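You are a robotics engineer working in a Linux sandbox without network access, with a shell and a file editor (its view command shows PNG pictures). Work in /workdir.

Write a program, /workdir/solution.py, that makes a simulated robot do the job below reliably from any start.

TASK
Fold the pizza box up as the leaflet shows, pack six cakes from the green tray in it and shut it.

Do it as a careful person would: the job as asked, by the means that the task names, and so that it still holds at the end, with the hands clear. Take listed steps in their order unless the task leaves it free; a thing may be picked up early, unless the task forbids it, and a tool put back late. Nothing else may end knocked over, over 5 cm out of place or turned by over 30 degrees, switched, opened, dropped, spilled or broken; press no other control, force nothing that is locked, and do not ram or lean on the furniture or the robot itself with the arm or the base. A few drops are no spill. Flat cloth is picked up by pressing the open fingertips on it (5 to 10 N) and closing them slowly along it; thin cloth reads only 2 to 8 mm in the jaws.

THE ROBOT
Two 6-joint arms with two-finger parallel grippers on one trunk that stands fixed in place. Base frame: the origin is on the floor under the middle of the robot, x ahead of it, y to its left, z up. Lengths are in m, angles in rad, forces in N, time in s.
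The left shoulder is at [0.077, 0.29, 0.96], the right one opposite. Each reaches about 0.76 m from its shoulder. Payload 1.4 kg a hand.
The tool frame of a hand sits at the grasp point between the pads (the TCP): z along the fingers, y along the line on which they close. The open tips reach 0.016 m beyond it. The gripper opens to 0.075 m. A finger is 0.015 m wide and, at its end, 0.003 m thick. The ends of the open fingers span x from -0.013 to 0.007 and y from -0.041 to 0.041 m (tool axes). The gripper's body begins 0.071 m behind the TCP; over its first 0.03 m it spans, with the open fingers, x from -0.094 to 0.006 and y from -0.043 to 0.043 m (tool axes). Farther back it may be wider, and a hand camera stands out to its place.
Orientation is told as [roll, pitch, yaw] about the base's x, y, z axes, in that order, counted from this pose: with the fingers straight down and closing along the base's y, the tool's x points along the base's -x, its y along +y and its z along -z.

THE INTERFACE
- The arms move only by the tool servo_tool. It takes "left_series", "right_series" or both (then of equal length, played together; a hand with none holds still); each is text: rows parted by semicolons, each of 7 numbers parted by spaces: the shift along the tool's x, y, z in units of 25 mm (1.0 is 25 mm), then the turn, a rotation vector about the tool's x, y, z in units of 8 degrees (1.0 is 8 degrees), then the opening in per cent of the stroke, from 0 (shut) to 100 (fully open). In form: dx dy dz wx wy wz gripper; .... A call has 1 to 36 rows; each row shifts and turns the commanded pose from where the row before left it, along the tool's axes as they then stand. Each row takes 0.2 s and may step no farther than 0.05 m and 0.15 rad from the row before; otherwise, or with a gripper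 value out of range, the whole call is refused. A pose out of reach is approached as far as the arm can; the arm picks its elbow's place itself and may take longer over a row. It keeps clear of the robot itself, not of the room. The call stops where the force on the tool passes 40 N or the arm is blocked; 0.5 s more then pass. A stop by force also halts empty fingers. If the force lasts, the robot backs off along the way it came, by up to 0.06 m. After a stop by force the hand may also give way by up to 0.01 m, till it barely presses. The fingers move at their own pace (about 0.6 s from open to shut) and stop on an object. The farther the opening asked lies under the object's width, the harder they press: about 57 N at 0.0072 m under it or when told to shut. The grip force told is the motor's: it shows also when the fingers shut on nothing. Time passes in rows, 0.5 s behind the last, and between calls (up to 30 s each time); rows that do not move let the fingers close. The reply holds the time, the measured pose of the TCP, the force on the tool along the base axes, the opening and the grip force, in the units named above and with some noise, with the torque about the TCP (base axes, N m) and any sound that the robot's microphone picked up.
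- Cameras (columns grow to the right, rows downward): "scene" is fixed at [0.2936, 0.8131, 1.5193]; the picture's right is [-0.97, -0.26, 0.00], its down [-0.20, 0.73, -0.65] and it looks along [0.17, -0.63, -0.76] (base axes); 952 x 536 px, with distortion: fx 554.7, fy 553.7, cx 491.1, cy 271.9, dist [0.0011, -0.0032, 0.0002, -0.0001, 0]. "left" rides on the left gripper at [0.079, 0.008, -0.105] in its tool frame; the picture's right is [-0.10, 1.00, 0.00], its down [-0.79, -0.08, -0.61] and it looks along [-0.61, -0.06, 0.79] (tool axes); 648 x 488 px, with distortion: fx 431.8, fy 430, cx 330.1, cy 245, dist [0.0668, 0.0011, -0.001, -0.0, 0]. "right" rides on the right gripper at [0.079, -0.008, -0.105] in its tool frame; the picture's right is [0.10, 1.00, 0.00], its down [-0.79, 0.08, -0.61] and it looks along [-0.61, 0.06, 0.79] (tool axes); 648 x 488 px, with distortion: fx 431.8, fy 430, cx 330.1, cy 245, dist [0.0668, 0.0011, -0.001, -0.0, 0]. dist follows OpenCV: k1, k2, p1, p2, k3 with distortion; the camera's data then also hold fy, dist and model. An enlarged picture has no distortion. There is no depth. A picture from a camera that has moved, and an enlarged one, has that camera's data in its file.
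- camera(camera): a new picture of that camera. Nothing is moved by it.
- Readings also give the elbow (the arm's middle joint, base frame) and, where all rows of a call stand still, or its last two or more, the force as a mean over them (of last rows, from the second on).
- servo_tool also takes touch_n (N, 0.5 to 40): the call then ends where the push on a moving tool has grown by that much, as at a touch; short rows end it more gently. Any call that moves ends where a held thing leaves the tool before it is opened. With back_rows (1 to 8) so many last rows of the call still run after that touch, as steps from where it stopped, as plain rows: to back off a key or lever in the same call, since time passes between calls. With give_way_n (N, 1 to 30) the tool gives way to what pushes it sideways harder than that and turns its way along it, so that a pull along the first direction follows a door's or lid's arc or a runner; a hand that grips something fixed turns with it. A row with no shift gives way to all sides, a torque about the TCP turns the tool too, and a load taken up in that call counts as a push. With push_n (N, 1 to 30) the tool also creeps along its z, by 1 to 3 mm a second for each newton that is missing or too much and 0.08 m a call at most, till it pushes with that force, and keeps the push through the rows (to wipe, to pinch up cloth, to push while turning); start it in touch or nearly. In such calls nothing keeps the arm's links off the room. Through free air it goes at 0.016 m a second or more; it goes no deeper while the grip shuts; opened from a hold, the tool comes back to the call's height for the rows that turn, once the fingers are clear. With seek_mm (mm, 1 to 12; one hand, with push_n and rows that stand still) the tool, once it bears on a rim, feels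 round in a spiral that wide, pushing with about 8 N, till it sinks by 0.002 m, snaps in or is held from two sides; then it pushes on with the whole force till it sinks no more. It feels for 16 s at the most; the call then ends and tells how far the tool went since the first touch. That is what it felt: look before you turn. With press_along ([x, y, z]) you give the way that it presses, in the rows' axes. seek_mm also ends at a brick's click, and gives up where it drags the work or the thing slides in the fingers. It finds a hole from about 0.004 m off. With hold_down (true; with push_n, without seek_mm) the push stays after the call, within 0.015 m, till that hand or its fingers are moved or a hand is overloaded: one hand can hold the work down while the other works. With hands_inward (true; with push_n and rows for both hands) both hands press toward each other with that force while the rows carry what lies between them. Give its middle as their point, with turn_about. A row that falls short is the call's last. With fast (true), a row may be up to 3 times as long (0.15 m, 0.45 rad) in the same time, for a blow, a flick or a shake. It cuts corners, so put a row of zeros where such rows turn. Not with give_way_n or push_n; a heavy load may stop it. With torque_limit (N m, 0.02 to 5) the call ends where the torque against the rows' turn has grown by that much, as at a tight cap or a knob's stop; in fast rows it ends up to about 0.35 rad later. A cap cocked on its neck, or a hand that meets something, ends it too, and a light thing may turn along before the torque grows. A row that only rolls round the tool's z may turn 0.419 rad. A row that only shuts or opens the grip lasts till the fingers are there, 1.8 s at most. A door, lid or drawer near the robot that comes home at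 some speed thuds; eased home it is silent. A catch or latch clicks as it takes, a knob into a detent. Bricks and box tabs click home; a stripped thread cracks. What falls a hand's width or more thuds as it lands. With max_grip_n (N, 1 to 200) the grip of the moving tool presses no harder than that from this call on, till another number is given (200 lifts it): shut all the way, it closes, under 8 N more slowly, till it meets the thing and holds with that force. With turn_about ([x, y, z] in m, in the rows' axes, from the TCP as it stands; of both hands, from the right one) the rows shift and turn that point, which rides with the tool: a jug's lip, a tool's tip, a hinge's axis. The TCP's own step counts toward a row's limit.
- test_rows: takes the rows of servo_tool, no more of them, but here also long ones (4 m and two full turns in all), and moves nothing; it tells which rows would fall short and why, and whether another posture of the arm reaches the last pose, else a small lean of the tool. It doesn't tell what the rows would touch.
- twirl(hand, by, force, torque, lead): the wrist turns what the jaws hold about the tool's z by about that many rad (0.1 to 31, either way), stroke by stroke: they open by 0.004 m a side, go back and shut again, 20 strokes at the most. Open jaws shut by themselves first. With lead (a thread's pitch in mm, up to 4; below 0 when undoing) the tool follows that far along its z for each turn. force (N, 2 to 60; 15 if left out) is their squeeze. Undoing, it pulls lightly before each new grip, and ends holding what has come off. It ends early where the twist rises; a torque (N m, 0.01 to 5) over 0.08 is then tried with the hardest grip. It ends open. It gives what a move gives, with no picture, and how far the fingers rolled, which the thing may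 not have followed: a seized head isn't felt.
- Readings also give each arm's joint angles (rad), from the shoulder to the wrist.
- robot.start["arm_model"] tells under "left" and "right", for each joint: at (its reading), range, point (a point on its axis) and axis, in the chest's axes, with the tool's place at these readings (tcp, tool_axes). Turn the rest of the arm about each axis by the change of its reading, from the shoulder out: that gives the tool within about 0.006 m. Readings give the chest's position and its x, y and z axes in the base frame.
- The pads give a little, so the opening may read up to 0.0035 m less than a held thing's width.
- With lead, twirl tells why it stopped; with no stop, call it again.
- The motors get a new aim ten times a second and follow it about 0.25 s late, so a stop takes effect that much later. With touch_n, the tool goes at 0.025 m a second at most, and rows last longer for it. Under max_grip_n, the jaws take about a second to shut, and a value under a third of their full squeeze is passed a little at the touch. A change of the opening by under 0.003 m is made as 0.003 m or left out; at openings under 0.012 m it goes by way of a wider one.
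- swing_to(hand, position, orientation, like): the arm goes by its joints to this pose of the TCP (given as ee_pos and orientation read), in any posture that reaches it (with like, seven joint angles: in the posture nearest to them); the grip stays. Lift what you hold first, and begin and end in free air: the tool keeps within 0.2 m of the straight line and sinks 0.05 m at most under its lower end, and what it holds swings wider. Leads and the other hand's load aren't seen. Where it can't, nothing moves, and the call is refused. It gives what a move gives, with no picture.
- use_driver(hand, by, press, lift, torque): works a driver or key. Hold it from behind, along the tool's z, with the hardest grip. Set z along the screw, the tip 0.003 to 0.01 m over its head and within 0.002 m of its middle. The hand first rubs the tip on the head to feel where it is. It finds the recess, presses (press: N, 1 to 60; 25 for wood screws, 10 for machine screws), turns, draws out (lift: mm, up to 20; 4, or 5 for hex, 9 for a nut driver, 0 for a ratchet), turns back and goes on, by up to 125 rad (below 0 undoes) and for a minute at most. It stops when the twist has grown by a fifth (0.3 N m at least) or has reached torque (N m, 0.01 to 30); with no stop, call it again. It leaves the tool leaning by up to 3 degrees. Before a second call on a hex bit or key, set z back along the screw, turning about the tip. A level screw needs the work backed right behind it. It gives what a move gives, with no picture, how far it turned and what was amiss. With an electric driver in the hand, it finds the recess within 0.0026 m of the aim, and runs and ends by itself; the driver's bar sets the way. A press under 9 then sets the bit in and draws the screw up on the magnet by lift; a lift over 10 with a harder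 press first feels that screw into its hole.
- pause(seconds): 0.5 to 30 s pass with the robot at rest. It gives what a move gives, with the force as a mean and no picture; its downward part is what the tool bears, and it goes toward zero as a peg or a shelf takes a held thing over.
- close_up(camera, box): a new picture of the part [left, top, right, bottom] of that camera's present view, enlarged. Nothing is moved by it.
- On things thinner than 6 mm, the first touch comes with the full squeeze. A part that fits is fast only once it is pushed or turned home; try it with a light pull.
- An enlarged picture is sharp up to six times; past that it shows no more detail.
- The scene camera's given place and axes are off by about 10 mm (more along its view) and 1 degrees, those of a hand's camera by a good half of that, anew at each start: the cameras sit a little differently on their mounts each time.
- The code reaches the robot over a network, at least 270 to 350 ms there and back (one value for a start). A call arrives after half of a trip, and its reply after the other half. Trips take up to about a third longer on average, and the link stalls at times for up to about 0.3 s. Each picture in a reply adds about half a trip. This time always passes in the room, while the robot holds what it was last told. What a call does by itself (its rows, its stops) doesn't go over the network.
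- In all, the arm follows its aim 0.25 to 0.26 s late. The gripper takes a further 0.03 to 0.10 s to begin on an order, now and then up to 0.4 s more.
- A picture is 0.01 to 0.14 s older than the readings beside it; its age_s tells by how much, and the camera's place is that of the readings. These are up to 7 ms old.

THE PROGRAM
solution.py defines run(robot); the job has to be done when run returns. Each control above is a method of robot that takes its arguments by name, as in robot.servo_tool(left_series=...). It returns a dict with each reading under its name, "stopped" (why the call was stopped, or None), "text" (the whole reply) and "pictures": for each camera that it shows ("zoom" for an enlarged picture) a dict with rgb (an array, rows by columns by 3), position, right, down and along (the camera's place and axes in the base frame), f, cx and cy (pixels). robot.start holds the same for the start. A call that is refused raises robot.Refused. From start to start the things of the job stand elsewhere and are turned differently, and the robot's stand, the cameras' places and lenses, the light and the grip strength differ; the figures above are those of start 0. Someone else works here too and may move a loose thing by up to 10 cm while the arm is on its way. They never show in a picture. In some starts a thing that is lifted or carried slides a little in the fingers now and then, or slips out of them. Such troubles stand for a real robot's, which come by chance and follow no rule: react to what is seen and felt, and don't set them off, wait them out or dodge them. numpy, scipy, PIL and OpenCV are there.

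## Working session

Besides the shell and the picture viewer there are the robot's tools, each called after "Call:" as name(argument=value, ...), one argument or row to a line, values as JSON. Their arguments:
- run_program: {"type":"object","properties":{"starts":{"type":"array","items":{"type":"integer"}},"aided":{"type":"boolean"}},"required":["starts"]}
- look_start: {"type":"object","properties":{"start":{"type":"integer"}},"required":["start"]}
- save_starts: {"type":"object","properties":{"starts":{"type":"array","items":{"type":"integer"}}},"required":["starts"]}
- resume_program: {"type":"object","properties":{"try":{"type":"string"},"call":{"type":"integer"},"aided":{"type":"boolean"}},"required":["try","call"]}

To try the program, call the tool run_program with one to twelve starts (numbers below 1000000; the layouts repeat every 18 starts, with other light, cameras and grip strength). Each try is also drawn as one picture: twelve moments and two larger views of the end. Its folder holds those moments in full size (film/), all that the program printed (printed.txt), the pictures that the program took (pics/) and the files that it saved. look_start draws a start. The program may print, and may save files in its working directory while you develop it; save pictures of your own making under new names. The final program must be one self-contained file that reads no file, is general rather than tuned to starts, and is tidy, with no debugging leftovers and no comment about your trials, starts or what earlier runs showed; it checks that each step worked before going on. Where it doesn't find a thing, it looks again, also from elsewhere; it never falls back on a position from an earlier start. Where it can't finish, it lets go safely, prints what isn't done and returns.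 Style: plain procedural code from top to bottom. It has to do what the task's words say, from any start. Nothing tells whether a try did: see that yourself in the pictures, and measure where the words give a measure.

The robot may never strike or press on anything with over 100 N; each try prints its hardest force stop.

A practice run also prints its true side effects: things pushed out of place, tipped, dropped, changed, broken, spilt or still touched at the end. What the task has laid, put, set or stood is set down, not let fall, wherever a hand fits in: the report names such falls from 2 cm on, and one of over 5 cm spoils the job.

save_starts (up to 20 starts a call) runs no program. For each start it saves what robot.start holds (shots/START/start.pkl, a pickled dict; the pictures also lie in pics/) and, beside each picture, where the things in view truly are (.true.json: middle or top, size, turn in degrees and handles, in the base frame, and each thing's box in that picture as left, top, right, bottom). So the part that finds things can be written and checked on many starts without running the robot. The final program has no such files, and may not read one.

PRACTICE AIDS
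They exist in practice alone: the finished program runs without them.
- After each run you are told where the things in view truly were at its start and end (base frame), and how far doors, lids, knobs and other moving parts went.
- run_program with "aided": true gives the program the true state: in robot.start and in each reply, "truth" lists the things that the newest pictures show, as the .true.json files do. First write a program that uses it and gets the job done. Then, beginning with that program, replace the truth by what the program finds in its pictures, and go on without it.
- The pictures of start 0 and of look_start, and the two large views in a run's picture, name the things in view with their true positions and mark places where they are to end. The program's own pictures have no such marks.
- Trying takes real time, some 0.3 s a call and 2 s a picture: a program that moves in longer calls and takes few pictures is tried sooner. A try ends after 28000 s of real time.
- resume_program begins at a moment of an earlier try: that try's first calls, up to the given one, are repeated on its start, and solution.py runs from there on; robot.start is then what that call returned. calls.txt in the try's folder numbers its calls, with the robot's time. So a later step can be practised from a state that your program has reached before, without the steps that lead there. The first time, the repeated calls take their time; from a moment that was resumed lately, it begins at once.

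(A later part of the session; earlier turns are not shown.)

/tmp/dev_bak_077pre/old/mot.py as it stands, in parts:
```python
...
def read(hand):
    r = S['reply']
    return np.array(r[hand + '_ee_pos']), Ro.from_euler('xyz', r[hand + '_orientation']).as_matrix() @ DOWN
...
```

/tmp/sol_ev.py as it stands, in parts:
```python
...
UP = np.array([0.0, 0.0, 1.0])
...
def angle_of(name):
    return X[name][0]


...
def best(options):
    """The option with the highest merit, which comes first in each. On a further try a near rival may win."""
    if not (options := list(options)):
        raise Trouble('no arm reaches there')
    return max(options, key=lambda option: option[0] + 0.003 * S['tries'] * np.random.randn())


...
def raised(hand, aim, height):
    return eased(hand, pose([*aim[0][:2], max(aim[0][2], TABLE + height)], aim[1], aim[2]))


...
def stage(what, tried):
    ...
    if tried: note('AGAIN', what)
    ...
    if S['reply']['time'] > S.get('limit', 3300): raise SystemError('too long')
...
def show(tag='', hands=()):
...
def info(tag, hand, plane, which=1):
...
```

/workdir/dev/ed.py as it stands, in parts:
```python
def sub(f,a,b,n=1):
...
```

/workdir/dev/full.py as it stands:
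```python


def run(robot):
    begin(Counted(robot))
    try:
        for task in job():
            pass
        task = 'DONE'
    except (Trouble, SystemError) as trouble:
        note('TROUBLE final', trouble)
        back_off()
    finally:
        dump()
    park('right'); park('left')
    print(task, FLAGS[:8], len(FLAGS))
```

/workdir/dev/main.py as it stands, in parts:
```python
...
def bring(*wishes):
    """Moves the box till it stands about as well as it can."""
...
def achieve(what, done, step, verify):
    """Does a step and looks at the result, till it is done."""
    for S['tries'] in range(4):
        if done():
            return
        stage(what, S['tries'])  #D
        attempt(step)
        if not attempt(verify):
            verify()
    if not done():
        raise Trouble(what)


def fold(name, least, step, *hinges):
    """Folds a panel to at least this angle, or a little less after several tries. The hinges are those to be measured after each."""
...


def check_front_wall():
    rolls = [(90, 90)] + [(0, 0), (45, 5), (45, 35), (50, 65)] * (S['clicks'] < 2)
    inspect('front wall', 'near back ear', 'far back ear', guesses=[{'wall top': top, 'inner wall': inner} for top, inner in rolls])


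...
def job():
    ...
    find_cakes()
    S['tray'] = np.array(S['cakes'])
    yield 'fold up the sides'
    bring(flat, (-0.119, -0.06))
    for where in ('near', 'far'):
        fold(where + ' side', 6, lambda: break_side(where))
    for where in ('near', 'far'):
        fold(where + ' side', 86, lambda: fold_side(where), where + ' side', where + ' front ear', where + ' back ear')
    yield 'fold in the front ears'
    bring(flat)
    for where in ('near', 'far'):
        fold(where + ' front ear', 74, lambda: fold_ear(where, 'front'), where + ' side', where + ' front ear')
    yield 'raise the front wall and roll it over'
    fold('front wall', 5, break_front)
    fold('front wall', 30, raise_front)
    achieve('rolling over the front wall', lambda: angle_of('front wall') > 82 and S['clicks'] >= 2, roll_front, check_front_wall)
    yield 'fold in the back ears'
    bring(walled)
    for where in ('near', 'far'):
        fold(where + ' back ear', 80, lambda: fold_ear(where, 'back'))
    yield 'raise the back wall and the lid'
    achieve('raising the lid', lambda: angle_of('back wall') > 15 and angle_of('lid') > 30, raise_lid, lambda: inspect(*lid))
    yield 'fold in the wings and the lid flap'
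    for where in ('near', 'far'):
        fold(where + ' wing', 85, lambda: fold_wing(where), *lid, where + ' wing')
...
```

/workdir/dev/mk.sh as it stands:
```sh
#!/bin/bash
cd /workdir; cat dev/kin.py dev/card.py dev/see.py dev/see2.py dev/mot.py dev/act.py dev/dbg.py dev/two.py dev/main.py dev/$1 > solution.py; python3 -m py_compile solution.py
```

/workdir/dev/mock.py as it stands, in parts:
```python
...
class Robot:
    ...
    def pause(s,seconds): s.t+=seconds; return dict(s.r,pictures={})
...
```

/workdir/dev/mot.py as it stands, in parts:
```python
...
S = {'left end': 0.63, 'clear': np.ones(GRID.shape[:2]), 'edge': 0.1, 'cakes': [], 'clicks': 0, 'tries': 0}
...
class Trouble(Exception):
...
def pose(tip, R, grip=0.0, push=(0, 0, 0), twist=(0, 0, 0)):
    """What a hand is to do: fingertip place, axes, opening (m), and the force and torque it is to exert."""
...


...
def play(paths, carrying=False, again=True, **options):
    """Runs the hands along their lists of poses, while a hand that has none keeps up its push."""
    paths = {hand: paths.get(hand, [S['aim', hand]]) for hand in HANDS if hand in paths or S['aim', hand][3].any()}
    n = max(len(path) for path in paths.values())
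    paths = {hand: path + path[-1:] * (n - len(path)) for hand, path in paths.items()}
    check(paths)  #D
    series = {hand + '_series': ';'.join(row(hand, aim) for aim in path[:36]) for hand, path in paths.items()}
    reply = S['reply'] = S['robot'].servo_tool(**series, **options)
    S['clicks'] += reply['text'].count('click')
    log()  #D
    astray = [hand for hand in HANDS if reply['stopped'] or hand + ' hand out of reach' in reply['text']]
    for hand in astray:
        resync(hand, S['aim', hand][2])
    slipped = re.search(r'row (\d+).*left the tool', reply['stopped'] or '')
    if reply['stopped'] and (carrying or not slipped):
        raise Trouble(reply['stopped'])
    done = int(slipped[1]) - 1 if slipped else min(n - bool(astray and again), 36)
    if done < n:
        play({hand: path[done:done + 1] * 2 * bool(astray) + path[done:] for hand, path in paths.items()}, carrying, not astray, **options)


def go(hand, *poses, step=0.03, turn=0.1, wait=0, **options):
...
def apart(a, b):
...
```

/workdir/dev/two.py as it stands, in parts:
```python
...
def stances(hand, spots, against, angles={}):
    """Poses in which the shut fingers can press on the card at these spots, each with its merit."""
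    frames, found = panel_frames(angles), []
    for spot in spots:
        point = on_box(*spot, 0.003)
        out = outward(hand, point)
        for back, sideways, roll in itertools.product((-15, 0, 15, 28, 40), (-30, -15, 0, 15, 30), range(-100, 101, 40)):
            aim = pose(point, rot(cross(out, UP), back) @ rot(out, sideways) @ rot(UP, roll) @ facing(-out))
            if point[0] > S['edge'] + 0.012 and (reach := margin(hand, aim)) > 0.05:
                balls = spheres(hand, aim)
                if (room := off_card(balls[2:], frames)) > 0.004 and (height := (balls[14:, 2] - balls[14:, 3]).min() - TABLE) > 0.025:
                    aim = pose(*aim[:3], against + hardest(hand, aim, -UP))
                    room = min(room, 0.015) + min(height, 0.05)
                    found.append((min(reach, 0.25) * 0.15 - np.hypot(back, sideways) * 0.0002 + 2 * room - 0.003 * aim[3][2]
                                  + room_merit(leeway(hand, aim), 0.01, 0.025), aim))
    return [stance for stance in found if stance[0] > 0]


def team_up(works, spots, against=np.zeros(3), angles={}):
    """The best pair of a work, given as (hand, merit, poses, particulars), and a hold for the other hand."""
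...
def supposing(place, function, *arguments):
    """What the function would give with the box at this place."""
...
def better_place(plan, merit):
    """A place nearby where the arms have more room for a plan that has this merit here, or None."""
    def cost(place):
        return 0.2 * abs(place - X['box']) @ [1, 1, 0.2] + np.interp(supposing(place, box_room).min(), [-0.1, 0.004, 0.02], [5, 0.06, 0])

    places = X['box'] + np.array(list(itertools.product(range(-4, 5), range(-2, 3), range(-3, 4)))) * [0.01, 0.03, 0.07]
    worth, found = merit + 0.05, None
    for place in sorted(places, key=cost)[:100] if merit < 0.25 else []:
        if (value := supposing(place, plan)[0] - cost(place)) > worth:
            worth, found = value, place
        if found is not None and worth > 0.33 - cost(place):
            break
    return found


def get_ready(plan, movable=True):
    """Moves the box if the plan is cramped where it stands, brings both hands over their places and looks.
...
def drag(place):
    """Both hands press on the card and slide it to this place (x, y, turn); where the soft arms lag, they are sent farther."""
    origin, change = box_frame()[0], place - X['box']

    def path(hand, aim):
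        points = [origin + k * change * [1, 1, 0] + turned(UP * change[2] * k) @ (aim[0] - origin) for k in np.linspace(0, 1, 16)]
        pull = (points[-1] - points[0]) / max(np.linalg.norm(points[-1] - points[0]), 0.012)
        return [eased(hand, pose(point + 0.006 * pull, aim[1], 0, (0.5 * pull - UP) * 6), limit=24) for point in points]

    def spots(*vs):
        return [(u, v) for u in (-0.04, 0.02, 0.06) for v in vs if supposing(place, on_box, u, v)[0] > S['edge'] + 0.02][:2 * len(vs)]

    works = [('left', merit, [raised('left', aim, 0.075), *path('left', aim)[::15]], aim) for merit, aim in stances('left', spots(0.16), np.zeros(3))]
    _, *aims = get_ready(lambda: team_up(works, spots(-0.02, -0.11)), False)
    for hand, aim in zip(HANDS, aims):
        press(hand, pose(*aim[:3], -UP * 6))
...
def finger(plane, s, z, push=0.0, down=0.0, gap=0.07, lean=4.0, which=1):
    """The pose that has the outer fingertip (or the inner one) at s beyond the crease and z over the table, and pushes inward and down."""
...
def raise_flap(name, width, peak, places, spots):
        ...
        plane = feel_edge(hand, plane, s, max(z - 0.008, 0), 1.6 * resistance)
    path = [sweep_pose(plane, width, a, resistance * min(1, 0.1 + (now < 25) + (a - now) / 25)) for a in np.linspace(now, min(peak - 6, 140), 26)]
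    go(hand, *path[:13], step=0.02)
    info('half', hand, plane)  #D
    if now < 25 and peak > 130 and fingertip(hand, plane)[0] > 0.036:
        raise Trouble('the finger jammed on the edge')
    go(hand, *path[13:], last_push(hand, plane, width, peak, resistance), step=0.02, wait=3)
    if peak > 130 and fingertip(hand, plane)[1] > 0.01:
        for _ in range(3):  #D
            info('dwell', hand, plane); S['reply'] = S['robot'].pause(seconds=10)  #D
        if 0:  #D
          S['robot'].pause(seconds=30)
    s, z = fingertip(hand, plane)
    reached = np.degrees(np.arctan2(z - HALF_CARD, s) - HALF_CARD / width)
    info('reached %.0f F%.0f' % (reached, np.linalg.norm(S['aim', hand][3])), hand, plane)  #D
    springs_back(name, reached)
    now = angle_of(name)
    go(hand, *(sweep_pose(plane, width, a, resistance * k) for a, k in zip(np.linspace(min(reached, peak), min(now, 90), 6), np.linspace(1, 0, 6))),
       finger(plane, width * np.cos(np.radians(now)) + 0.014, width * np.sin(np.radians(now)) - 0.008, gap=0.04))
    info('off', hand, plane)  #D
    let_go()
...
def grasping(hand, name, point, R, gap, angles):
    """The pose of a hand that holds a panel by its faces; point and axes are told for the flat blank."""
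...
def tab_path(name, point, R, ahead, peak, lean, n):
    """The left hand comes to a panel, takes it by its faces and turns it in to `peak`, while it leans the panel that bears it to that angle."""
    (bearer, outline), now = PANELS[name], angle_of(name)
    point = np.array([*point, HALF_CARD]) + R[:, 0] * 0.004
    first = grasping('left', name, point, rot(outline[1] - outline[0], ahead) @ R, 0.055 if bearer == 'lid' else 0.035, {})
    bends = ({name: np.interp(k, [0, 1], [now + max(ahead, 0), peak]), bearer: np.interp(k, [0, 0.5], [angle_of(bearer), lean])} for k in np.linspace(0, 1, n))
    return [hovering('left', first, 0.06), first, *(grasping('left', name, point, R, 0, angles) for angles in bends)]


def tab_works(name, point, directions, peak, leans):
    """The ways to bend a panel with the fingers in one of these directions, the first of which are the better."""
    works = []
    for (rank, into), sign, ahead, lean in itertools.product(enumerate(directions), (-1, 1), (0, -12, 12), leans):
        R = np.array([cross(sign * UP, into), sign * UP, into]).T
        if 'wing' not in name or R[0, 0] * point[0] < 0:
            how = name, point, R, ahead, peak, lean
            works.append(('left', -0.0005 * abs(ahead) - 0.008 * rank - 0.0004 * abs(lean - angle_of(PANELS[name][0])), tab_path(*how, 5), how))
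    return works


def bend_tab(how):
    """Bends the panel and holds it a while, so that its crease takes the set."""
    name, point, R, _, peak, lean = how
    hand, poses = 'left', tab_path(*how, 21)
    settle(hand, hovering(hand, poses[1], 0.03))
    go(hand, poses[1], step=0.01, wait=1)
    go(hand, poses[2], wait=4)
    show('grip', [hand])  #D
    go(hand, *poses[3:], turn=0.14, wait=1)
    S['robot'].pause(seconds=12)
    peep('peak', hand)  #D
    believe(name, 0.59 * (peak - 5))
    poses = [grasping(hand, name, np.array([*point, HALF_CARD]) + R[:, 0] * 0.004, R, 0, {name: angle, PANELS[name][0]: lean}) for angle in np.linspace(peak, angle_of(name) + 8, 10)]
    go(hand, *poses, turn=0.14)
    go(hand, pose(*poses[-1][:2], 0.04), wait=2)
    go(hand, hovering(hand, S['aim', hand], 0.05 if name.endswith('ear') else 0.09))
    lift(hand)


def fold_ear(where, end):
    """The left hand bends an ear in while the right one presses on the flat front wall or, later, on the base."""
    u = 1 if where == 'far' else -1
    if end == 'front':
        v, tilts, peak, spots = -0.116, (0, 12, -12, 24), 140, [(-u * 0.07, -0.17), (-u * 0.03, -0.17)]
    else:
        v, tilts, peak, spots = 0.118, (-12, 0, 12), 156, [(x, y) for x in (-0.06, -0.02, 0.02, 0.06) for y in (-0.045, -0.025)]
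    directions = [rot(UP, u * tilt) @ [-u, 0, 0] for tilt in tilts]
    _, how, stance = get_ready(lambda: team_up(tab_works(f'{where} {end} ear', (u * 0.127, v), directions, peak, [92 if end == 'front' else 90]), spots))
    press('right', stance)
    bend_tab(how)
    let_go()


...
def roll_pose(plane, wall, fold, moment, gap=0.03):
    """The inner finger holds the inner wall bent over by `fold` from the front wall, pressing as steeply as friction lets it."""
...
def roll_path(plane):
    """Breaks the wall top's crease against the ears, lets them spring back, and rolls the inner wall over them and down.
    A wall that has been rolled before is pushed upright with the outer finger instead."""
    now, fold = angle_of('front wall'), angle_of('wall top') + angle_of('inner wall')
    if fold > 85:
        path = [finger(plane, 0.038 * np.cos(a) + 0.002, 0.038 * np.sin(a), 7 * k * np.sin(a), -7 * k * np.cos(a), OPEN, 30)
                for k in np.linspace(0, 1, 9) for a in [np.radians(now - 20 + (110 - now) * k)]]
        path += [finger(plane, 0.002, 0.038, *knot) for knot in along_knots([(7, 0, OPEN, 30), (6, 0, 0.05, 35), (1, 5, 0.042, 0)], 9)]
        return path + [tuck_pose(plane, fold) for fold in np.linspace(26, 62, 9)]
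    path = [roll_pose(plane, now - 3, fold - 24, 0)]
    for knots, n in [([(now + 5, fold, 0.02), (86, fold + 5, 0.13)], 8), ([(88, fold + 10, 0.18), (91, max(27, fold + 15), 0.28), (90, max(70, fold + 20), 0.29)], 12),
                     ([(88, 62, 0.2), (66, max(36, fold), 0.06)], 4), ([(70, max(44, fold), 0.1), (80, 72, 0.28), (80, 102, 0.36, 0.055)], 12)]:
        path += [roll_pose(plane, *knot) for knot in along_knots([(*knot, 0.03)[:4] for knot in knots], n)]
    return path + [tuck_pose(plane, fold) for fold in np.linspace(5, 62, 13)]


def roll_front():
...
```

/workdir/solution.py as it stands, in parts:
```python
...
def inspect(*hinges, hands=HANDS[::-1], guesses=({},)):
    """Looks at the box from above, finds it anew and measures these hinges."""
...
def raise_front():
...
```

```bash
cd /workdir; for k in 3 17 15 8; do echo "######## $k"; awk '/=== folding the near front ear/{f=1} /=== folding the front wall/{exit} f' runs/077_start$k/dbg.txt | grep -v "^locate\|^  look\|^dragged\|^AGAIN\|^TROUBLE\|room.*hold \[.*-[12][01]0*\] lean\|plan 0.[56]" | cut -c1-190 ; done
```

```text
######## 3
=== folding the near front ear try 0 t=414 call 136 real 439 cpu 38
plan 0.40 left ['near front ear', 0.0, 140.0, 92.0] room54/88 m0.45 | hold [  30 -170] lean40 m0.28 apart62 card13 F-15
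grip t=438 box 394,226,15/1 NFE=-49 NBE=-43 | [-122 -101   29] d[ 1  0 -1] r[0 0 0] F[1 0 2] g2
peak t=448 box 393,225,15/0 NFE=139 NS=92 | [-75 -51  26] d[4 1 0] r[ 1 -1  0] F[ 1 -1 -1] g2 | [  27 -167   -2] d[-5  1 -5] r[0 1 0] F[-2 -1 17] g0
  seen [394. 225.  15.] err [ 0.9 -1.1 -0.1] NS 95/92 NFE 82/83
=== folding the far front ear try 0 t=489 call 161 real 508 cpu 42
SHIFT -0.57 [394. 225.  15.] [404. 255.   3.]
  seen [416. 257.   7.] err [ 2.  -2.   0.2] 
SHIFT -0.20 [416. 257.   7.] [406. 287.  -1.]
  seen [407. 292.   1.] err [-0.1 -1.5  0.6] 
plan 0.15 left ['far front ear', 12.0, 140.0, 92.0] room32/59 m-0.05 | hold [ -70 -170] lean21 m0.33 apart78 card19 F-16
  >> left hand out of reach, approached as far as the arm can: row 1 (row 1: joint 6 at its end (1 is at the shoulder); short by 0.01 m and 0.017 rad)
  >> left hand out of reach, approached as far as the arm can: row 1 (row 1: joint 6 at its end (1 is at the shoulder); short by 0.024 m and 0.017 rad)
  >> left hand out of reach, approached as far as the arm can: row 1 (row 1: joint 6 at its end (1 is at the shoulder); short by 0.022 m and 0.035 rad)
  >> left hand out of reach, approached as far as the arm can: row 1 (row 1: joint 6 at its end (1 is at the shoulder); short by 0.018 m and 0.035 rad)
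grip t=654 box 410,294,0/2 FFE=-27 FS=83 | [ 122 -107   43] d[0 0 0] r[0 0 0] F[-3  1  8] g2
  >> stopped in row 19 (left hand): the held thing left the tool; the commanded pose is now the measured one
peak t=665 box 457,286,-17/0 FS=95 FFE=-14 | [ 77 -43  27] d[ 3  4 -1] r[1 0 0] F[0 1 0] g0 | [ -71 -164   -1] d[-2  6 -4] r[1 0 1] F[-1  3 12] g0
  seen [456. 282. -17.] err [1.9 0.4 0.4] FS 90/95 FFE -16/-14
=== folding the far front ear try 1 t=706 call 223 real 1042 cpu 234
plan 0.40 left ['far front ear', 0.0, 140.0, 92.0] room69/40 m0.29 | hold [ -70 -170] lean40 m1.11 apart75 card13 F-11
grip t=734 box 457,284,-17/0 FFE=-16 FW=-1 FS=90 | [ 115 -119   27] d[1 0 0] r[0 0 0] F[0 0 2] g2
peak t=740 box 457,284,-17/1 FFE=140 FW=1 BW=-1 | [ 75 -45  27] d[1 2 1] r[0 0 0] F[2 1 0] g2 | [ -70 -172    1] d[ 0 -3 -2] r[0 0 0] F[ 0 -3 16] g0
  seen [456. 284. -16.] err [ 0.5 -0.2  0.5] FS 87/91 FFE 81/84
######## 17
=== folding the near front ear try 0 t=452 call 158 real 480 cpu 41
plan 0.40 left ['near front ear', 0.0, 140.0, 92.0] room36/90 m0.50 | hold [  30 -170] lean40 m0.46 apart66 card13 F-16
grip t=475 box 379,223,11/2 NFE=-45 NS=97 NBE=-43 | [-121 -103   29] d[ 0 -1  0] r[0 0 0] F[1 0 3] g2
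peak t=485 box 329,215,36/3 NFE=94 IW=2 FW=-9 NS=93 | [-75 -87  33] d[  4 -35   8] r[ -5  -1 -12] F[ 0 -8  0] g5 | [  43 -155   -2] d[11 13 -5] r[ 1 -4  1] F[ 1  3 14] g0
  seen [359. 230.  22.] err [-0.2 -0.1  0.5] NS 93/90 NFE 53/55
=== folding the near front ear try 1 t=525 call 183 real 551 cpu 46
plan 0.40 left ['near front ear', 0.0, 140.0, 92.0] room36/72 m0.28 | hold [  30 -170] lean40 m0.28 apart66 card13 F-15
grip t=547 box 360,231,22/0 NFE=56 IW=0 FW=-0 NS=91 | [-76 -94  23] d[-3  5 -2] r[2 1 2] F[-1  2  2] g2
peak t=552 box 360,231,22/3 NFE=142 IW=2 BW=-1 | [-83 -56  28] d[-4 -3  2] r[1 1 1] F[ 0 -1 -2] g2 | [  28 -167   -2] d[-4  1 -5] r[0 1 0] F[ 1 -1 18] g0
  seen [360. 230.  22.] err [-0.2 -0.5  0.2] NS 91/89 NFE 85/84
=== folding the far front ear try 0 t=592 call 207 real 630 cpu 50
SHIFT -0.87 [360. 230.  22.] [370. 290.  10.]
  seen [381. 290.  15.] err [ 1.6 -0.4 -0.1] 
SHIFT -0.37 [381. 290.  15.] [371. 290.   3.]
  seen [375. 296.   6.] err [0.4 1.2 0.6] 
plan -0.08 left ['far front ear', 12.0, 140.0, 92.0] room46/42 m-0.17 | hold [ -70 -170] lean15 m0.66 apart75 card19 F-18
  >> left hand out of reach, approached as far as the arm can: row 20 (row 20: joint 6 at its end (1 is at the shoulder); short by 0.012 m and 0.105 rad)
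  >> left hand out of reach, approached as far as the arm can: row 1 (row 1: joint 6 at its end (1 is at the shoulder); short by 0.016 m and 0.105 rad)
  >> left hand out of reach, approached as far as the arm can: row 1 (row 1: joint 6 at its end (1 is at the shoulder); short by 0.02 m and 0.052 rad)
  >> left hand out of reach, approached as far as the arm can: row 1 (row 1: joint 6 at its end (1 is at the shoulder); short by 0.038 m and 0.105 rad)
  >> left hand out of reach, approached as far as the arm can: row 1 (row 1: joint 6 at its end (1 is at the shoulder); short by 0.031 m and 0.017 rad)
  >> left hand out of reach, approached as far as the arm can: row 1 (row 1: joint 6 at its end (1 is at the shoulder); short by 0.047 m and 0.087 rad)
  >> left hand out of reach, approached as far as the arm can: row 1 (row 1: joint 6 at its end (1 is at the shoulder); short by 0.031 m and 0.052 rad)
  >> left hand out of reach, approached as far as the arm can: row 1 (row 1: joint 6 at its end (1 is at the shoulder); short by 0.046 m and 0.087 rad)
grip t=761  | [115 -88  73] d[0 0 0] r[0 0 0] F[-2  0  0] g0
peak t=771 box 343,304,15/0 FFE=4 FS=104 | [ 83 -53  19] d[ 9 -6 -9] r[-2 -2  0] F[ 1  0 -1] g0 | [ -75 -170   -1] d[-6 -1 -4] r[-1  0  1] F[-2  0 22] g0
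  seen [344. 301.  15.] err [ 3.2 -1.6  0.3] FS 94/95 FFE 2/2
=== folding the far front ear try 1 t=811 call 273 real 1142 cpu 240
plan 0.40 left ['far front ear', 0.0, 140.0, 92.0] room118/30 m0.23 | hold [ -70 -170] lean28 m1.11 apart71 card17 F-14
grip t=835 box 341,304,15/0 FFE=1 FS=93 | [  96 -119   25] d[-2  1 -2] r[1 1 0] F[-1  0  0] g2
peak t=840 box 355,304,11/3 FFE=129 FS=84 FW=3 | [ 79 -66  29] d[  6 -19   2] r[-4 -1  7] F[ 0 -3  1] g2 | [ -72 -173    0] d[-3 -2 -3] r[-1  0  0] F[-3 -2 19] g0
  seen [353. 304.  13.] err [ 2.2  0.  -0.5] FS 81/82 FFE 77/76
######## 15
=== folding the near front ear try 0 t=514 call 173 real 529 cpu 55
plan 0.36 left ['near front ear', 0.0, 140.0, 92.0] room47/161 m0.56 | hold [  30 -170] lean31 m0.11 apart65 card18 F-12
grip t=538 box 406,294,17/1 NS=89 | [-106 -113   25] d[ 3 -1 -1] r[ 0 -1  0] F[1 1 2] g2
peak t=543 box 353,284,43/3 NFE=94 NS=94 FW=-6 | [-75 -89  31] d[  4 -37   6] r[ -5   0 -10] F[-2 -7  0] g6 | [  30 -163   -4] d[ 0  7 -7] r[ 1 -1  0] F[ 3  1 10] g0
  seen [370. 298.  36.] err [-1.9  0.7 -0.1] NS 80/79 NFE 55/55
=== folding the near front ear try 1 t=582 call 197 real 610 cpu 61
plan 0.26 left ['near front ear', -12.0, 140.0, 92.0] room14/157 m0.16 | hold [  30 -170] lean42 m0.20 apart40 card16 F-9
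grip t=606 box 373,301,35/1 NFE=58 FW=0 NS=80 | [-77 -96  30] d[2 1 0] r[1 0 2] F[0 2 1] g2
peak t=612 box 373,301,35/0 NFE=141 NS=91 | [-76 -52  26] d[3 0 1] r[ 1 -1  0] F[0 1 0] g2 | [  27 -165   -1] d[-4  4 -4] r[1 1 0] F[ 1  0 10] g0
  seen [372. 301.  35.] err [-2.4 -0.3 -0.4] NS 89/87 NFE 85/84
=== folding the far front ear try 0 t=652 call 221 real 693 cpu 65
SHIFT -0.53 [372. 301.  35.] [352. 361.  23.]
  seen [367. 354.  29.] err [-0.4 -0.3  0.1] NS 89/79
SHIFT -0.13 [367. 354.  29.] [367. 414.  17.]
  seen [368. 413.  20.] err [-2.8 -0.4 -0.4] NS 89/79
plan 0.34 left ['far front ear', 12.0, 140.0, 92.0] room190/56 m0.05 | hold [ -70 -170] lean28 m0.30 apart94 card17 F-10
grip t=831 box 369,413,20/2 FFE=-21 FS=89 | [ 117 -118   28] d[ 1 -1  0] r[0 0 1] F[-1  0  0] g2
peak t=836 box 373,413,19/2 FFE=133 FW=2 | [ 76 -56  30] d[  2 -10   3] r[-2 -1  5] F[ 3 -2  2] g2 | [ -78 -167   -2] d[-7  2 -5] r[-1  1  1] F[-2 -1 13] g0
  seen [374. 413.  18.] err [-0.1 -0.4 -0.7] FS 84/87 NS 89/79 FFE 79/79
######## 8
=== folding the near front ear try 0 t=465 call 156 real 499 cpu 40
plan 0.33 left ['near front ear', 0.0, 140.0, 92.0] room48/143 m0.36 | hold [  30 -170] lean42 m0.34 apart74 card16 F-11
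grip t=487 box 397,286,21/2 NFE=-44 | [-120 -104   29] d[ 0 -1  0] r[0 0 0] F[1 1 2] g2
  >> stopped in row 36 (right hand): the arm was blocked; the commanded pose is now the measured one
  seen [351. 281.  37.] err [-2.6 -2.8  0.1] NS 95/90 NFE 50/50
=== folding the near front ear try 1 t=520 call 175 real 551 cpu 45
SHIFT 0.17 [351. 281.  37.] [391. 311.  25.]
  seen [396. 315.  31.] err [-3.7 -2.3  0.5] NS 95/87
SHIFT -0.16 [396. 315.  31.] [386. 315.  19.]
  seen [380. 317.  20.] err [-4.  -1.2  0.6] NS 95/89
plan 0.33 left ['near front ear', -12.0, 140.0, 92.0] room30/145 m0.50 | hold [  30 -170] lean42 m0.26 apart80 card16 F-11
grip t=644 box 387,320,19/0 FW=-1 NS=92 | [-72 -99  22] d[ 1  1 -1] r[ 1  0 -1] F[ 2 -1 -1] g2
peak t=649 box 384,318,20/1 NFE=136 NS=90 | [-77 -55  24] d[ 2 -3  0] r[ 0  0 -2] F[ 0  0 -2] g2 | [  27 -170    2] d[-3  0 -1] r[0 1 0] F[-3 -2 13] g0
  seen [381. 317.  21.] err [-0.5 -1.6  0.7] NS 93/89 NFE 82/81
=== folding the far front ear try 0 t=690 call 235 real 755 cpu 66
SHIFT -0.18 [381. 317.  21.] [361. 347.   9.]
  seen [365. 350.  11.] err [-2.  -1.   0.1] 
plan 0.26 left ['far front ear', 12.0, 140.0, 92.0] room12/36 m0.03 | hold [ -70 -170] lean15 m0.43 apart93 card17 F-15
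grip t=786 box 369,352,11/0 FFE=-21 FW=0 FS=95 | [ 113 -116   28] d[-4  1  0] r[ 1 -1 -3] F[1 3 1] g4
peak t=796 box 385,350,6/8 FFE=130 FS=82 FW=8 | [ 82 -65  34] d[  8 -19   6] r[-4 -4  6] F[ 2 -1  3] g2 | [ -71 -171   -1] d[-2 -2 -4] r[0 0 0] F[-2 -1 19] g0
  >> the right forearm leant on something, up to 4 N
  seen [374. 352.   8.] err [-3.7  1.2  0.3] FS 79/79 FFE 76/77
```

```bash
cd /workdir; cp -r dev /tmp/dev_bak_077; cat dev/ed.py dev/scan.py dev/mock.py; cat > /tmp/p1.py <<'E'
exec(open('/workdir/dev/ed.py').read())
sub('two.py','''    path = [roll_pose(plane, now - 3, fold - 24, 0)]
''','''    w, f = np.radians([now, now + fold])
    path = [finger(plane, 0.051 * np.cos(w) + 0.0555 * max(np.cos(f), 0) + 0.022, 0.051 * np.sin(w) + 0.0555 * np.sin(f) - 0.016, 0, 0, 0.03, 10, -1)]
''')
sub('two.py','''        for _ in range(3):  #D
            info('dwell', hand, plane); S['reply'] = S['robot'].pause(seconds=10)  #D
        if 0:  #D
          S['robot'].pause(seconds=30)
''','''        S['reply'] = S['robot'].pause(seconds=30)
''')
sub('two.py',"+ 2 * room - 0.003 * aim[3][2]\n","+ 2 * room - 0.006 * (aim[3][2] + 7)\n")
# ears
sub('two.py','''    """The left hand comes to a panel, takes it by its faces and turns it in to `peak`, while it leans the panel that bears it to that angle."""''',
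'''    """The left hand comes to a panel, takes it by its faces and turns it in to `peak`, while it leans the panel that bears it to that angle.
    A front ear is borne up a little, to pass over the front wall's edge and the slots."""''')
sub('two.py','''*(grasping('left', name, point, R, 0, angles) for angles in bends)]''','''*(pose(*grasping('left', name, point, R, 0, angles)[:3], UP * 2.5 * ('front' in name)) for angles in bends)]''')
sub('two.py',"(-1, 1), (0, -12, 12), leans):","(-1, 1), (0, -12, 12) if angle_of(name) > -27 else (0, 15, 30), leans):")
sub('two.py','''    go(hand, poses[2], wait=4)
    show('grip', [hand])  #D
    go(hand, *poses[3:], turn=0.14, wait=1)''','''    go(hand, pose(*poses[2][:3]), wait=4)
    show('grip', [hand])  #D
    go(hand, poses[2], *poses[2:], turn=0.14, wait=1)''')
sub('two.py',"[92 if end == 'front' else 90]","[88 if end == 'front' else 90]")
# drag
sub('two.py','''    def spots(*vs):
        return [(u, v) for u in (-0.04, 0.02, 0.06) for v in vs if supposing(place, on_box, u, v)[0] > S['edge'] + 0.02][:2 * len(vs)]

    works = [('left', merit, [raised('left', aim, 0.075), *path('left', aim)[::15]], aim) for merit, aim in stances('left', spots(0.16), np.zeros(3))]
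    _, *aims = get_ready(lambda: team_up(works, spots(-0.02, -0.11)), False)
''','''    def spots(v):
        return [(u, v) for u in (-0.04, 0.02, 0.06) if supposing(place, on_box, u, v)[0] > S['edge'] + 0.02][:2]

    works = [('left', merit + 0.3 * v, [raised('left', aim, 0.075), *(pose(*p[:3], -UP * 6) for p in path('left', aim)[::15])], aim)
             for v in (0.16, 0.25) for merit, aim in stances('left', spots(v), np.zeros(3))]
    _, *aims = get_ready(lambda: best((merit - 0.6 * v, *rest) for v in (-0.04, -0.11) for merit, *rest in [team_up(works, spots(v))]), False)
''')
sub('two.py','''slide it to this place (x, y, turn); where the soft arms lag, they are sent farther."""''','''slide it to this place (x, y, turn). They turn it best from far apart.
    Where the soft arms lag, they are sent farther."""''')
sub('two.py',"range(-3, 4)))) * [0.01, 0.03, 0.07]","range(-3, 4)))) * [0.01, 0.03, 0.09]")
sub('mot.py','''    slipped = re.search(r'row (\\d+).*left the tool', reply['stopped'] or '')
    if reply['stopped'] and (carrying or not slipped):
        raise Trouble(reply['stopped'])
    done = int(slipped[1]) - 1 if slipped else min(n - bool(astray and again), 36)
''','''    stop = re.search(r'row (\\d+) \\((\\w+) hand.*(left the tool|was blocked)', reply['stopped'] or '')
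    if stop and stop[3] == 'was blocked' and again and paths[stop[2]][-1][3][2] < -5:
        paths[stop[2]] = [(*aim[:3], 0.8 * aim[3]) for aim in paths[stop[2]]]
    elif reply['stopped'] and (carrying or not stop or stop[3] == 'was blocked'):
        raise Trouble(reply['stopped'])
    done = int(stop[1]) - 1 if stop else min(n - bool(astray and again), 36)
''')
sub('mot.py','''while a hand that has none keeps up its push."""''','''while a hand that has none keeps up its push.
    A hand that presses down so hard that it takes itself for blocked eases off, and the move goes on."""''')
E
python3 /tmp/p1.py; sh dev/mk.sh full.py; grep -h -o "stopped in row.*left the tool" runs/07*/dbg.txt | sed 's/[0-9]//g' | sort | uniq -c
```

```text
def sub(f,a,b,n=1):
    f='/workdir/dev/'+f; s=open(f).read(); assert s.count(a)>=1,(f,a); open(f,'w').write(s.replace(a,b) if n==0 else s.replace(a,b,n))
def block(f,start,end,new):
    f='/workdir/dev/'+f; s=open(f).read(); a=s.index(start); b=s.index(end,a+1) if end else len(s); open(f,'w').write(s[:a]+new+s[b:])
"""python3 dev/scan.py LAYOUT 'xs' 'ys' 'yaws' steps: merit of each step's plan by box place, with the place's own room"""
import sys,itertools,io,contextlib; sys.path.insert(0,'/workdir/dev')
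import numpy as np, mock
from multiprocessing import Pool
class Done(Exception): pass
k=int(sys.argv[1]); G,r=mock.world(k); S,X=G['S'],G['X']
with contextlib.redirect_stdout(io.StringIO()):
    G['begin'](r); G['get_bearings']()
S['tray']=np.array(S['mock cakes'])
def plan_info(hand,how,aim,poses,merit): raise Done(merit,hand[0],G['margin'](hand,*poses),[x for x in how if isinstance(x,(int,float))])
G['plan_info']=plan_info; G['better_place']=lambda *a:None
N,F='near','far'
ST={'bn':({},lambda:G['break_side'](N)),'bf':({},lambda:G['break_side'](F)),'sn':({'near side':9,'far side':9},lambda:G['fold_side'](N)),'sf':({'near side':87,'far side':9},lambda:G['fold_side'](F))}
A={'near side':87,'far side':87}
ST['en']=(dict(A),lambda:G['fold_ear'](N,'front')); A['near front ear']=82; ST['ef']=(dict(A),lambda:G['fold_ear'](F,'front')); A['far front ear']=82
ST['tb']=(dict(A),G['break_front']); A['front wall']=8; ST['rf']=(dict(A),G['raise_front']); A['front wall']=44; ST['ro']=(dict(A),G['roll_front'])
def be(u): G['fold_ear'](F if u>0 else N,'back')
A.update({n:90 for n in ('front wall','wall top','inner wall')}); ST['kn']=(dict(A),lambda:be(-1)); A['near back ear']=90; ST['kf']=(dict(A),lambda:be(1)); A['far back ear']=90; ST['li']=(dict(A),G['raise_lid'])
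def one(p):
    out=[]
    for s in sys.argv[5].split(','):
        for n in G['NAMES'][1:]: G['believe'](n,ST[s][0].get(n,0))
        X['box']=np.array([p[0],p[1],np.radians(p[2])])
        if not out:
            pts=G['placed'](G['RIM'],G['RIM_PANEL']); room=min(G['off_room'](np.c_[pts,np.zeros(len(pts))]),G['cdist'](pts[:,:2],S['tray'][:,:2]).min()-.06)
            if room<float(sys.argv[6] if len(sys.argv)>6 else .005): return
        try: ST[s][1]()
        except Done as d: m,h,mg,how=d.args; out.append('%s %5.2f %s%3d'%(s,m,h,how[2] if len(how)>2 and s not in('en','ef','kn','kf') else 0))
        except G['Trouble']: out.append('%s  none     '%s)
    return '%.2f %.2f %3d room%s | '%(*p,np.round(G['box_room']()*1000))+' | '.join(out)
with Pool(2) as P:
    for l in P.imap(one,list(itertools.product(*[eval('['+a+']') for a in sys.argv[2:5]]))):
        if l: print(l,flush=True)
"""dry run with perfect arms and no vision: python3 dev/mock.py 'starts' -> /tmp/mock/START.txt, prints the flags"""
import sys,pickle,os,io,contextlib,numpy as np,cv2,re
from scipy.spatial.transform import Rotation as Ro
from multiprocessing import Pool
EDGE=[.23,.35,.19,.24,.28,.29,.25,.19,.165,.23,.24,.18,.22,.19,.18,.28,.24,.19]
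TRAY={12:(.4,-.15,0),0:(.457,-.142,24),1:(.545,-.171,-91),2:(.351,-.259,-146),4:(.494,-.113,-58),7:(.43,-.146,-135),8:(.351,-.077,121),9:(.459,-.293,-116),11:(.378,-.109,-70),14:(.427,-.163,89),15:(.525,-.057,-9),16:(.462,-.143,-174),17:(.386,-.189,103)}
SRC=open('/workdir/solution.py').read()
class Robot:
    class Refused(Exception): pass
    def __init__(s,k,G):
        s.G=G; s.start=pickle.load(open(f'/workdir/shots/{k}/start.pkl','rb')); s.start.pop('truth',None); s.r={k:v for k,v in s.start.items() if k!='pictures'}; s.r.update(text='',stopped=None); s.t=0; s.n=0; s.pics=0
    def servo_tool(s,**k):
        s.n+=1; G=s.G
        for h in G['HANDS']:
            if h+'_series' in k:
                tip,R=G['read_pose'](s.r,h); p=tip-R@G['TIP']; rows=k[h+'_series'].split(';'); assert len(rows)<=36
                for row in rows:
                    x=np.array(row.split(),float); assert np.isfinite(x).all(); p=p+R@x[:3]*.025; R=R@G['turned'](np.radians(x[3:6]*8))
                s.r=dict(s.r,**{h+'_ee_pos':list(p),h+'_orientation':list(Ro.from_matrix(R@G['DOWN'].T).as_euler('xyz')),h+'_grip_width':x[6]*.00075})
        s.t+=len(rows)*.2+.9; s.r['time']=s.t; return dict(s.r,pictures={})
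    def camera(s,camera): s.pics+=1; s.t+=.6; return dict(text='',stopped=None,pictures={camera:s.start['pictures'][camera]})
    def pause(s,seconds): s.t+=seconds; return dict(s.r,pictures={})
def world(k):
    import json,glob
    G={'__name__':'sol'}; exec(compile(SRC,'solution.py','exec'),G); G['MOCK']=True; S=G['S']
    real=G['measured']; G['measured']=lambda h: (S['aim',h][0]+G['FLEX']*S['aim',h][3][:3],S['aim',h][1]) if ('aim',h) in S else real(h)
    S['mock edge']=EDGE[k]; C=[]; tray=dict(centre=TRAY[k][:2],yaw=TRAY[k][2]) if k in TRAY else None
    for f in glob.glob(f'/workdir/shots/{k}/pics/*.true.json'):
        for t in (lambda j:j if isinstance(j,list) else j['things'])(json.load(open(f))):
            if t['name']=='green tray': tray=t
    a=np.radians(tray['yaw']); S['mock cakes']=[np.array([*tray['centre'][:2],.744])+G['turned']([0,0,a])@[u,v,0] for u in (-.0395,.0395) for v in (-.079,0,.079)]
    G['snap']=lambda n:G['picture'](n); G['cakes_in']=lambda v:[]; G['calibrate']=lambda *a:[None]; G['take_stock']=lambda *a:0
    return G,Robot(k,G)
def one(k):
    G,r=world(k); out=io.StringIO()
    with contextlib.redirect_stdout(out):
        try: G['run'](r)
        except Exception: import traceback; print('  !CRASH',traceback.format_exc()[-600:].replace('\n',' / '))
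    os.makedirs('/tmp/mock',exist_ok=True); t=out.getvalue(); open(f'/tmp/mock/{k}.txt','w').write(t)
    res=[]; st=''; W={}
    for l in t.split('\n'):
        if l.startswith('==='): st=re.sub(r' try.*|folding the |=== ','',l)[:22]
        m=re.match(r'  !(\D+) (-?\d+) (.*)',l)
        if m and 'CRASH' not in l: key=st,m[1],m[3].split('<')[0]; W[key]=min(W.get(key,999),int(m[2]))
        elif l.startswith('plan ') and 0!=float(l.split()[1])<(.0 if 'ear' in st or 'wing' in st or 'flap' in st else .2): W[st,l[:10],'']=''
        elif l.startswith(('TROUBLE','  !','TIGHT','SHIFT')): W[st,l[:700],'']=''
    return '%d t=%.0f calls %d pics %d: '%(k,r.t,r.n,r.pics)+'; '.join('%s: %s %s %s'%(a,b.replace('right','r').replace('left','l'),v,c) for (a,b,c),v in W.items())
if __name__=='__main__':
    with Pool(2) as P:
        for s in P.imap(one,eval('['+sys.argv[1]+']')): print(s,flush=True)
      2 stopped in row  (left hand): the held thing left the tool
      9 stopped in row  (right hand): the held thing left the tool
```

```bash
cd /workdir; sed -i "s/^A={'near side':87,'far side':87}/A={'near side':92,'far side':92,**{a+b:-42 for a in ('near ','far ') for b in ('front ear','back ear')}}/" dev/scan.py; time OMP_NUM_THREADS=1 python3 dev/scan.py 3 '.38,.41,.44' '.22,.26' '-16,-8,0,8' en,ef,tb,rf,ro
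```

```text
0.38 0.22 -16 room[ 63.  80. 133.] | en  0.12 l  0 | ef  0.37 l  0 | tb  0.41 l-15 | rf  0.40 r 30 | ro  0.27 r 24
0.38 0.22  -8 room[ 95.  86. 124.] | en  0.26 l  0 | ef  0.38 l  0 | tb  0.42 l-30 | rf  0.41 r 24 | ro  0.37 r 24
0.38 0.22   0 room[ 75.  94. 115.] | en  0.40 l  0 | ef  0.33 l  0 | tb  0.41 l-30 | rf  0.40 r 30 | ro  0.39 r 42
0.38 0.22   8 room[ 44.  89. 107.] | en  0.42 l  0 | ef  0.04 l  0 | tb  0.40 l-30 | rf  0.41 r 30 | ro  0.39 r 42
0.38 0.26 -16 room[ 60. 119. 133.] | en  0.12 l  0 | ef  0.37 l  0 | tb  0.40 l-15 | rf  0.27 r 36 | ro -0.23 r 42
0.38 0.26  -8 room[ 60. 126. 124.] | en  0.24 l  0 | ef  0.41 l  0 | tb  0.40 l-15 | rf  0.36 r 42 | ro  0.23 r 42
0.38 0.26   0 room[ 66. 134. 115.] | en  0.39 l  0 | ef  0.37 l  0 | tb  0.39 l-30 | rf  0.38 r 42 | ro  0.31 r 36
0.38 0.26   8 room[ 50. 128. 107.] | en  0.40 l  0 | ef  0.30 l  0 | tb  0.39 l 15 | rf  0.39 r 36 | ro  0.38 r 48
0.41 0.22 -16 room[ 34.  77. 163.] | en  0.41 l  0 | ef  0.39 l  0 | tb  0.41 l-15 | rf  0.37 r 42 | ro  0.23 r 42
0.41 0.22  -8 room[ 67.  87. 154.] | en  0.43 l  0 | ef  0.37 l  0 | tb  0.41 l-30 | rf  0.39 r 36 | ro  0.39 r 42
0.41 0.22   0 room[ 97.  93. 145.] | en  0.42 l  0 | ef  0.29 l  0 | tb  0.40 l-30 | rf  0.40 r 36 | ro  0.39 r 42
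0.41 0.22   8 room[ 74.  86. 137.] | en  0.40 l  0 | ef  0.07 l  0 | tb  0.39 l-30 | rf  0.41 r 30 | ro  0.40 r 36
0.41 0.26 -16 room[ 44. 117. 163.] | en  0.41 l  0 | ef  0.39 l  0 | tb  0.40 l  0 | rf  0.17 r 42 | ro -0.31 r 48
0.41 0.26  -8 room[ 60. 127. 154.] | en  0.41 l  0 | ef  0.37 l  0 | tb  0.40 l-15 | rf  0.35 r 42 | ro  0.24 r 48
0.41 0.26   0 room[ 66. 133. 145.] | en  0.41 l  0 | ef  0.37 l  0 | tb  0.39 l-30 | rf  0.36 r 42 | ro  0.27 r 48
0.41 0.26   8 room[ 59. 126. 137.] | en  0.39 l  0 | ef  0.24 l  0 | tb  0.39 l 15 | rf  0.39 r 42 | ro  0.38 r 48
0.44 0.22  -8 room[ 37.  88. 184.] | en  0.41 l  0 | ef  0.38 l  0 | tb  0.40 l-15 | rf  0.38 r 42 | ro  0.36 r 36
0.44 0.22   0 room[ 67.  92. 175.] | en  0.41 l  0 | ef  0.21 l  0 | tb  0.39 l-30 | rf  0.39 r 42 | ro  0.39 r 48
0.44 0.22   8 room[ 86.  85. 167.] | en  0.39 l  0 | ef  0.00 l  0 | tb  0.38 l 30 | rf  0.40 r 36 | ro  0.39 r 42
0.44 0.26 -16 room[ 16. 120. 193.] | en  0.40 l  0 | ef  0.39 l  0 | tb  0.39 l-15 | rf  0.05 r 42 | ro -0.38 r 48
0.44 0.26  -8 room[ 46. 128. 184.] | en  0.41 l  0 | ef  0.38 l  0 | tb  0.38 l-15 | rf  0.33 r 42 | ro  0.21 r 48
0.44 0.26   0 room[ 66. 132. 175.] | en  0.39 l  0 | ef  0.35 l  0 | tb  0.39 l 15 | rf  0.34 r 42 | ro  0.26 r 48
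0.44 0.26   8 room[ 59. 125. 167.] | en  0.37 l  0 | ef  0.25 l  0 | tb  0.38 l 30 | rf  0.37 r 42 | ro  0.36 r 48
real	2m34.018s
user	4m42.678s
sys	0m0.671s
```

```bash
cd /workdir; cat > /tmp/p2.py <<'E'
exec(open('/workdir/dev/ed.py').read())
sub('main.py','''    yield 'fold in the front ears'
    bring(flat)
''','''    yield 'fold in the front ears'
    aside = max(S['tray'][:, 1].max() + 0.06, 0)
    bring((0.41, 0.22 + aside, 170 * aside - 5))
''')
sub('main.py','''    fold('front wall', 30, raise_front)
    achieve('rolling over the front wall', lambda: angle_of('front wall') > 82 and S['clicks'] >= 2, roll_front, check_front_wall)
''','''    achieve('rolling over the front wall', lambda: angle_of('front wall') > 82 and S['clicks'] >= 2, raise_and_roll, check_front_wall)
''')
sub('main.py','''def check_front_wall():''','''def raise_and_roll():
    fold('front wall', 26, raise_front)
    roll_front()


def check_front_wall():''')
sub('main.py','''    for S['tries'] in range(4):
        if done():
            return
        stage(what, S['tries'])  #D
''','''    for tries in range(4):
        S['tries'] = tries
        if done():
            return
        stage(what, S['tries'])  #D
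''')
E
python3 /tmp/p2.py; sh dev/mk.sh full.py; grep -n "springs_back(name, peak)" -A2 dev/two.py; time OMP_NUM_THREADS=1 python3 dev/mock.py '8,15'
```

```text
8:def springs_back(name, peak):
9-    believe(name, max(angle_of(name), np.interp(peak, *SPRINGBACK)))
10-
8 t=1470 calls 432 pics 75: near side: ROOM l 4 feel_table; near side: ROOM l 6 feel_edge; near side: ROOM l 5 break_side; near side: ROOM l 5 let_go; far side: ROOM l 6 feel_table; front wall: REACH r -86 roll_front
15 t=1556 calls 457 pics 79: front wall: REACH r 0 raise_flap; front wall: SHIFT 0.23 [410. 307.  10.] [410. 277.  10.]  ; near back ear: SHIFT 0.02 [395. 193.   2.] [385. 193.   2.]  ; bring [420. 189.   6.]: CLOSE 24 take_box; bring [420. 189.   6.]: CLOSE 27 move_box
real	3m33.875s
user	5m41.514s
sys	0m1.083s
```

```bash
cd /workdir; cat > /tmp/p3.py <<'E'
exec(open('/workdir/dev/ed.py').read())
sub('main.py','''    achieve('rolling over the front wall',''','''    fold('front wall', 30, raise_front)
    achieve('rolling over the front wall',''')
sub('main.py','''    fold('front wall', 26, raise_front)
    roll_front()
''','''    if angle_of('front wall') < 22:
        raise_front()
        inspect('front wall')
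    roll_front()
''')
E
python3 /tmp/p3.py; sh dev/mk.sh full.py; python3 -c "exec(open('solution.py').read())"
```

```text
(no output)
```

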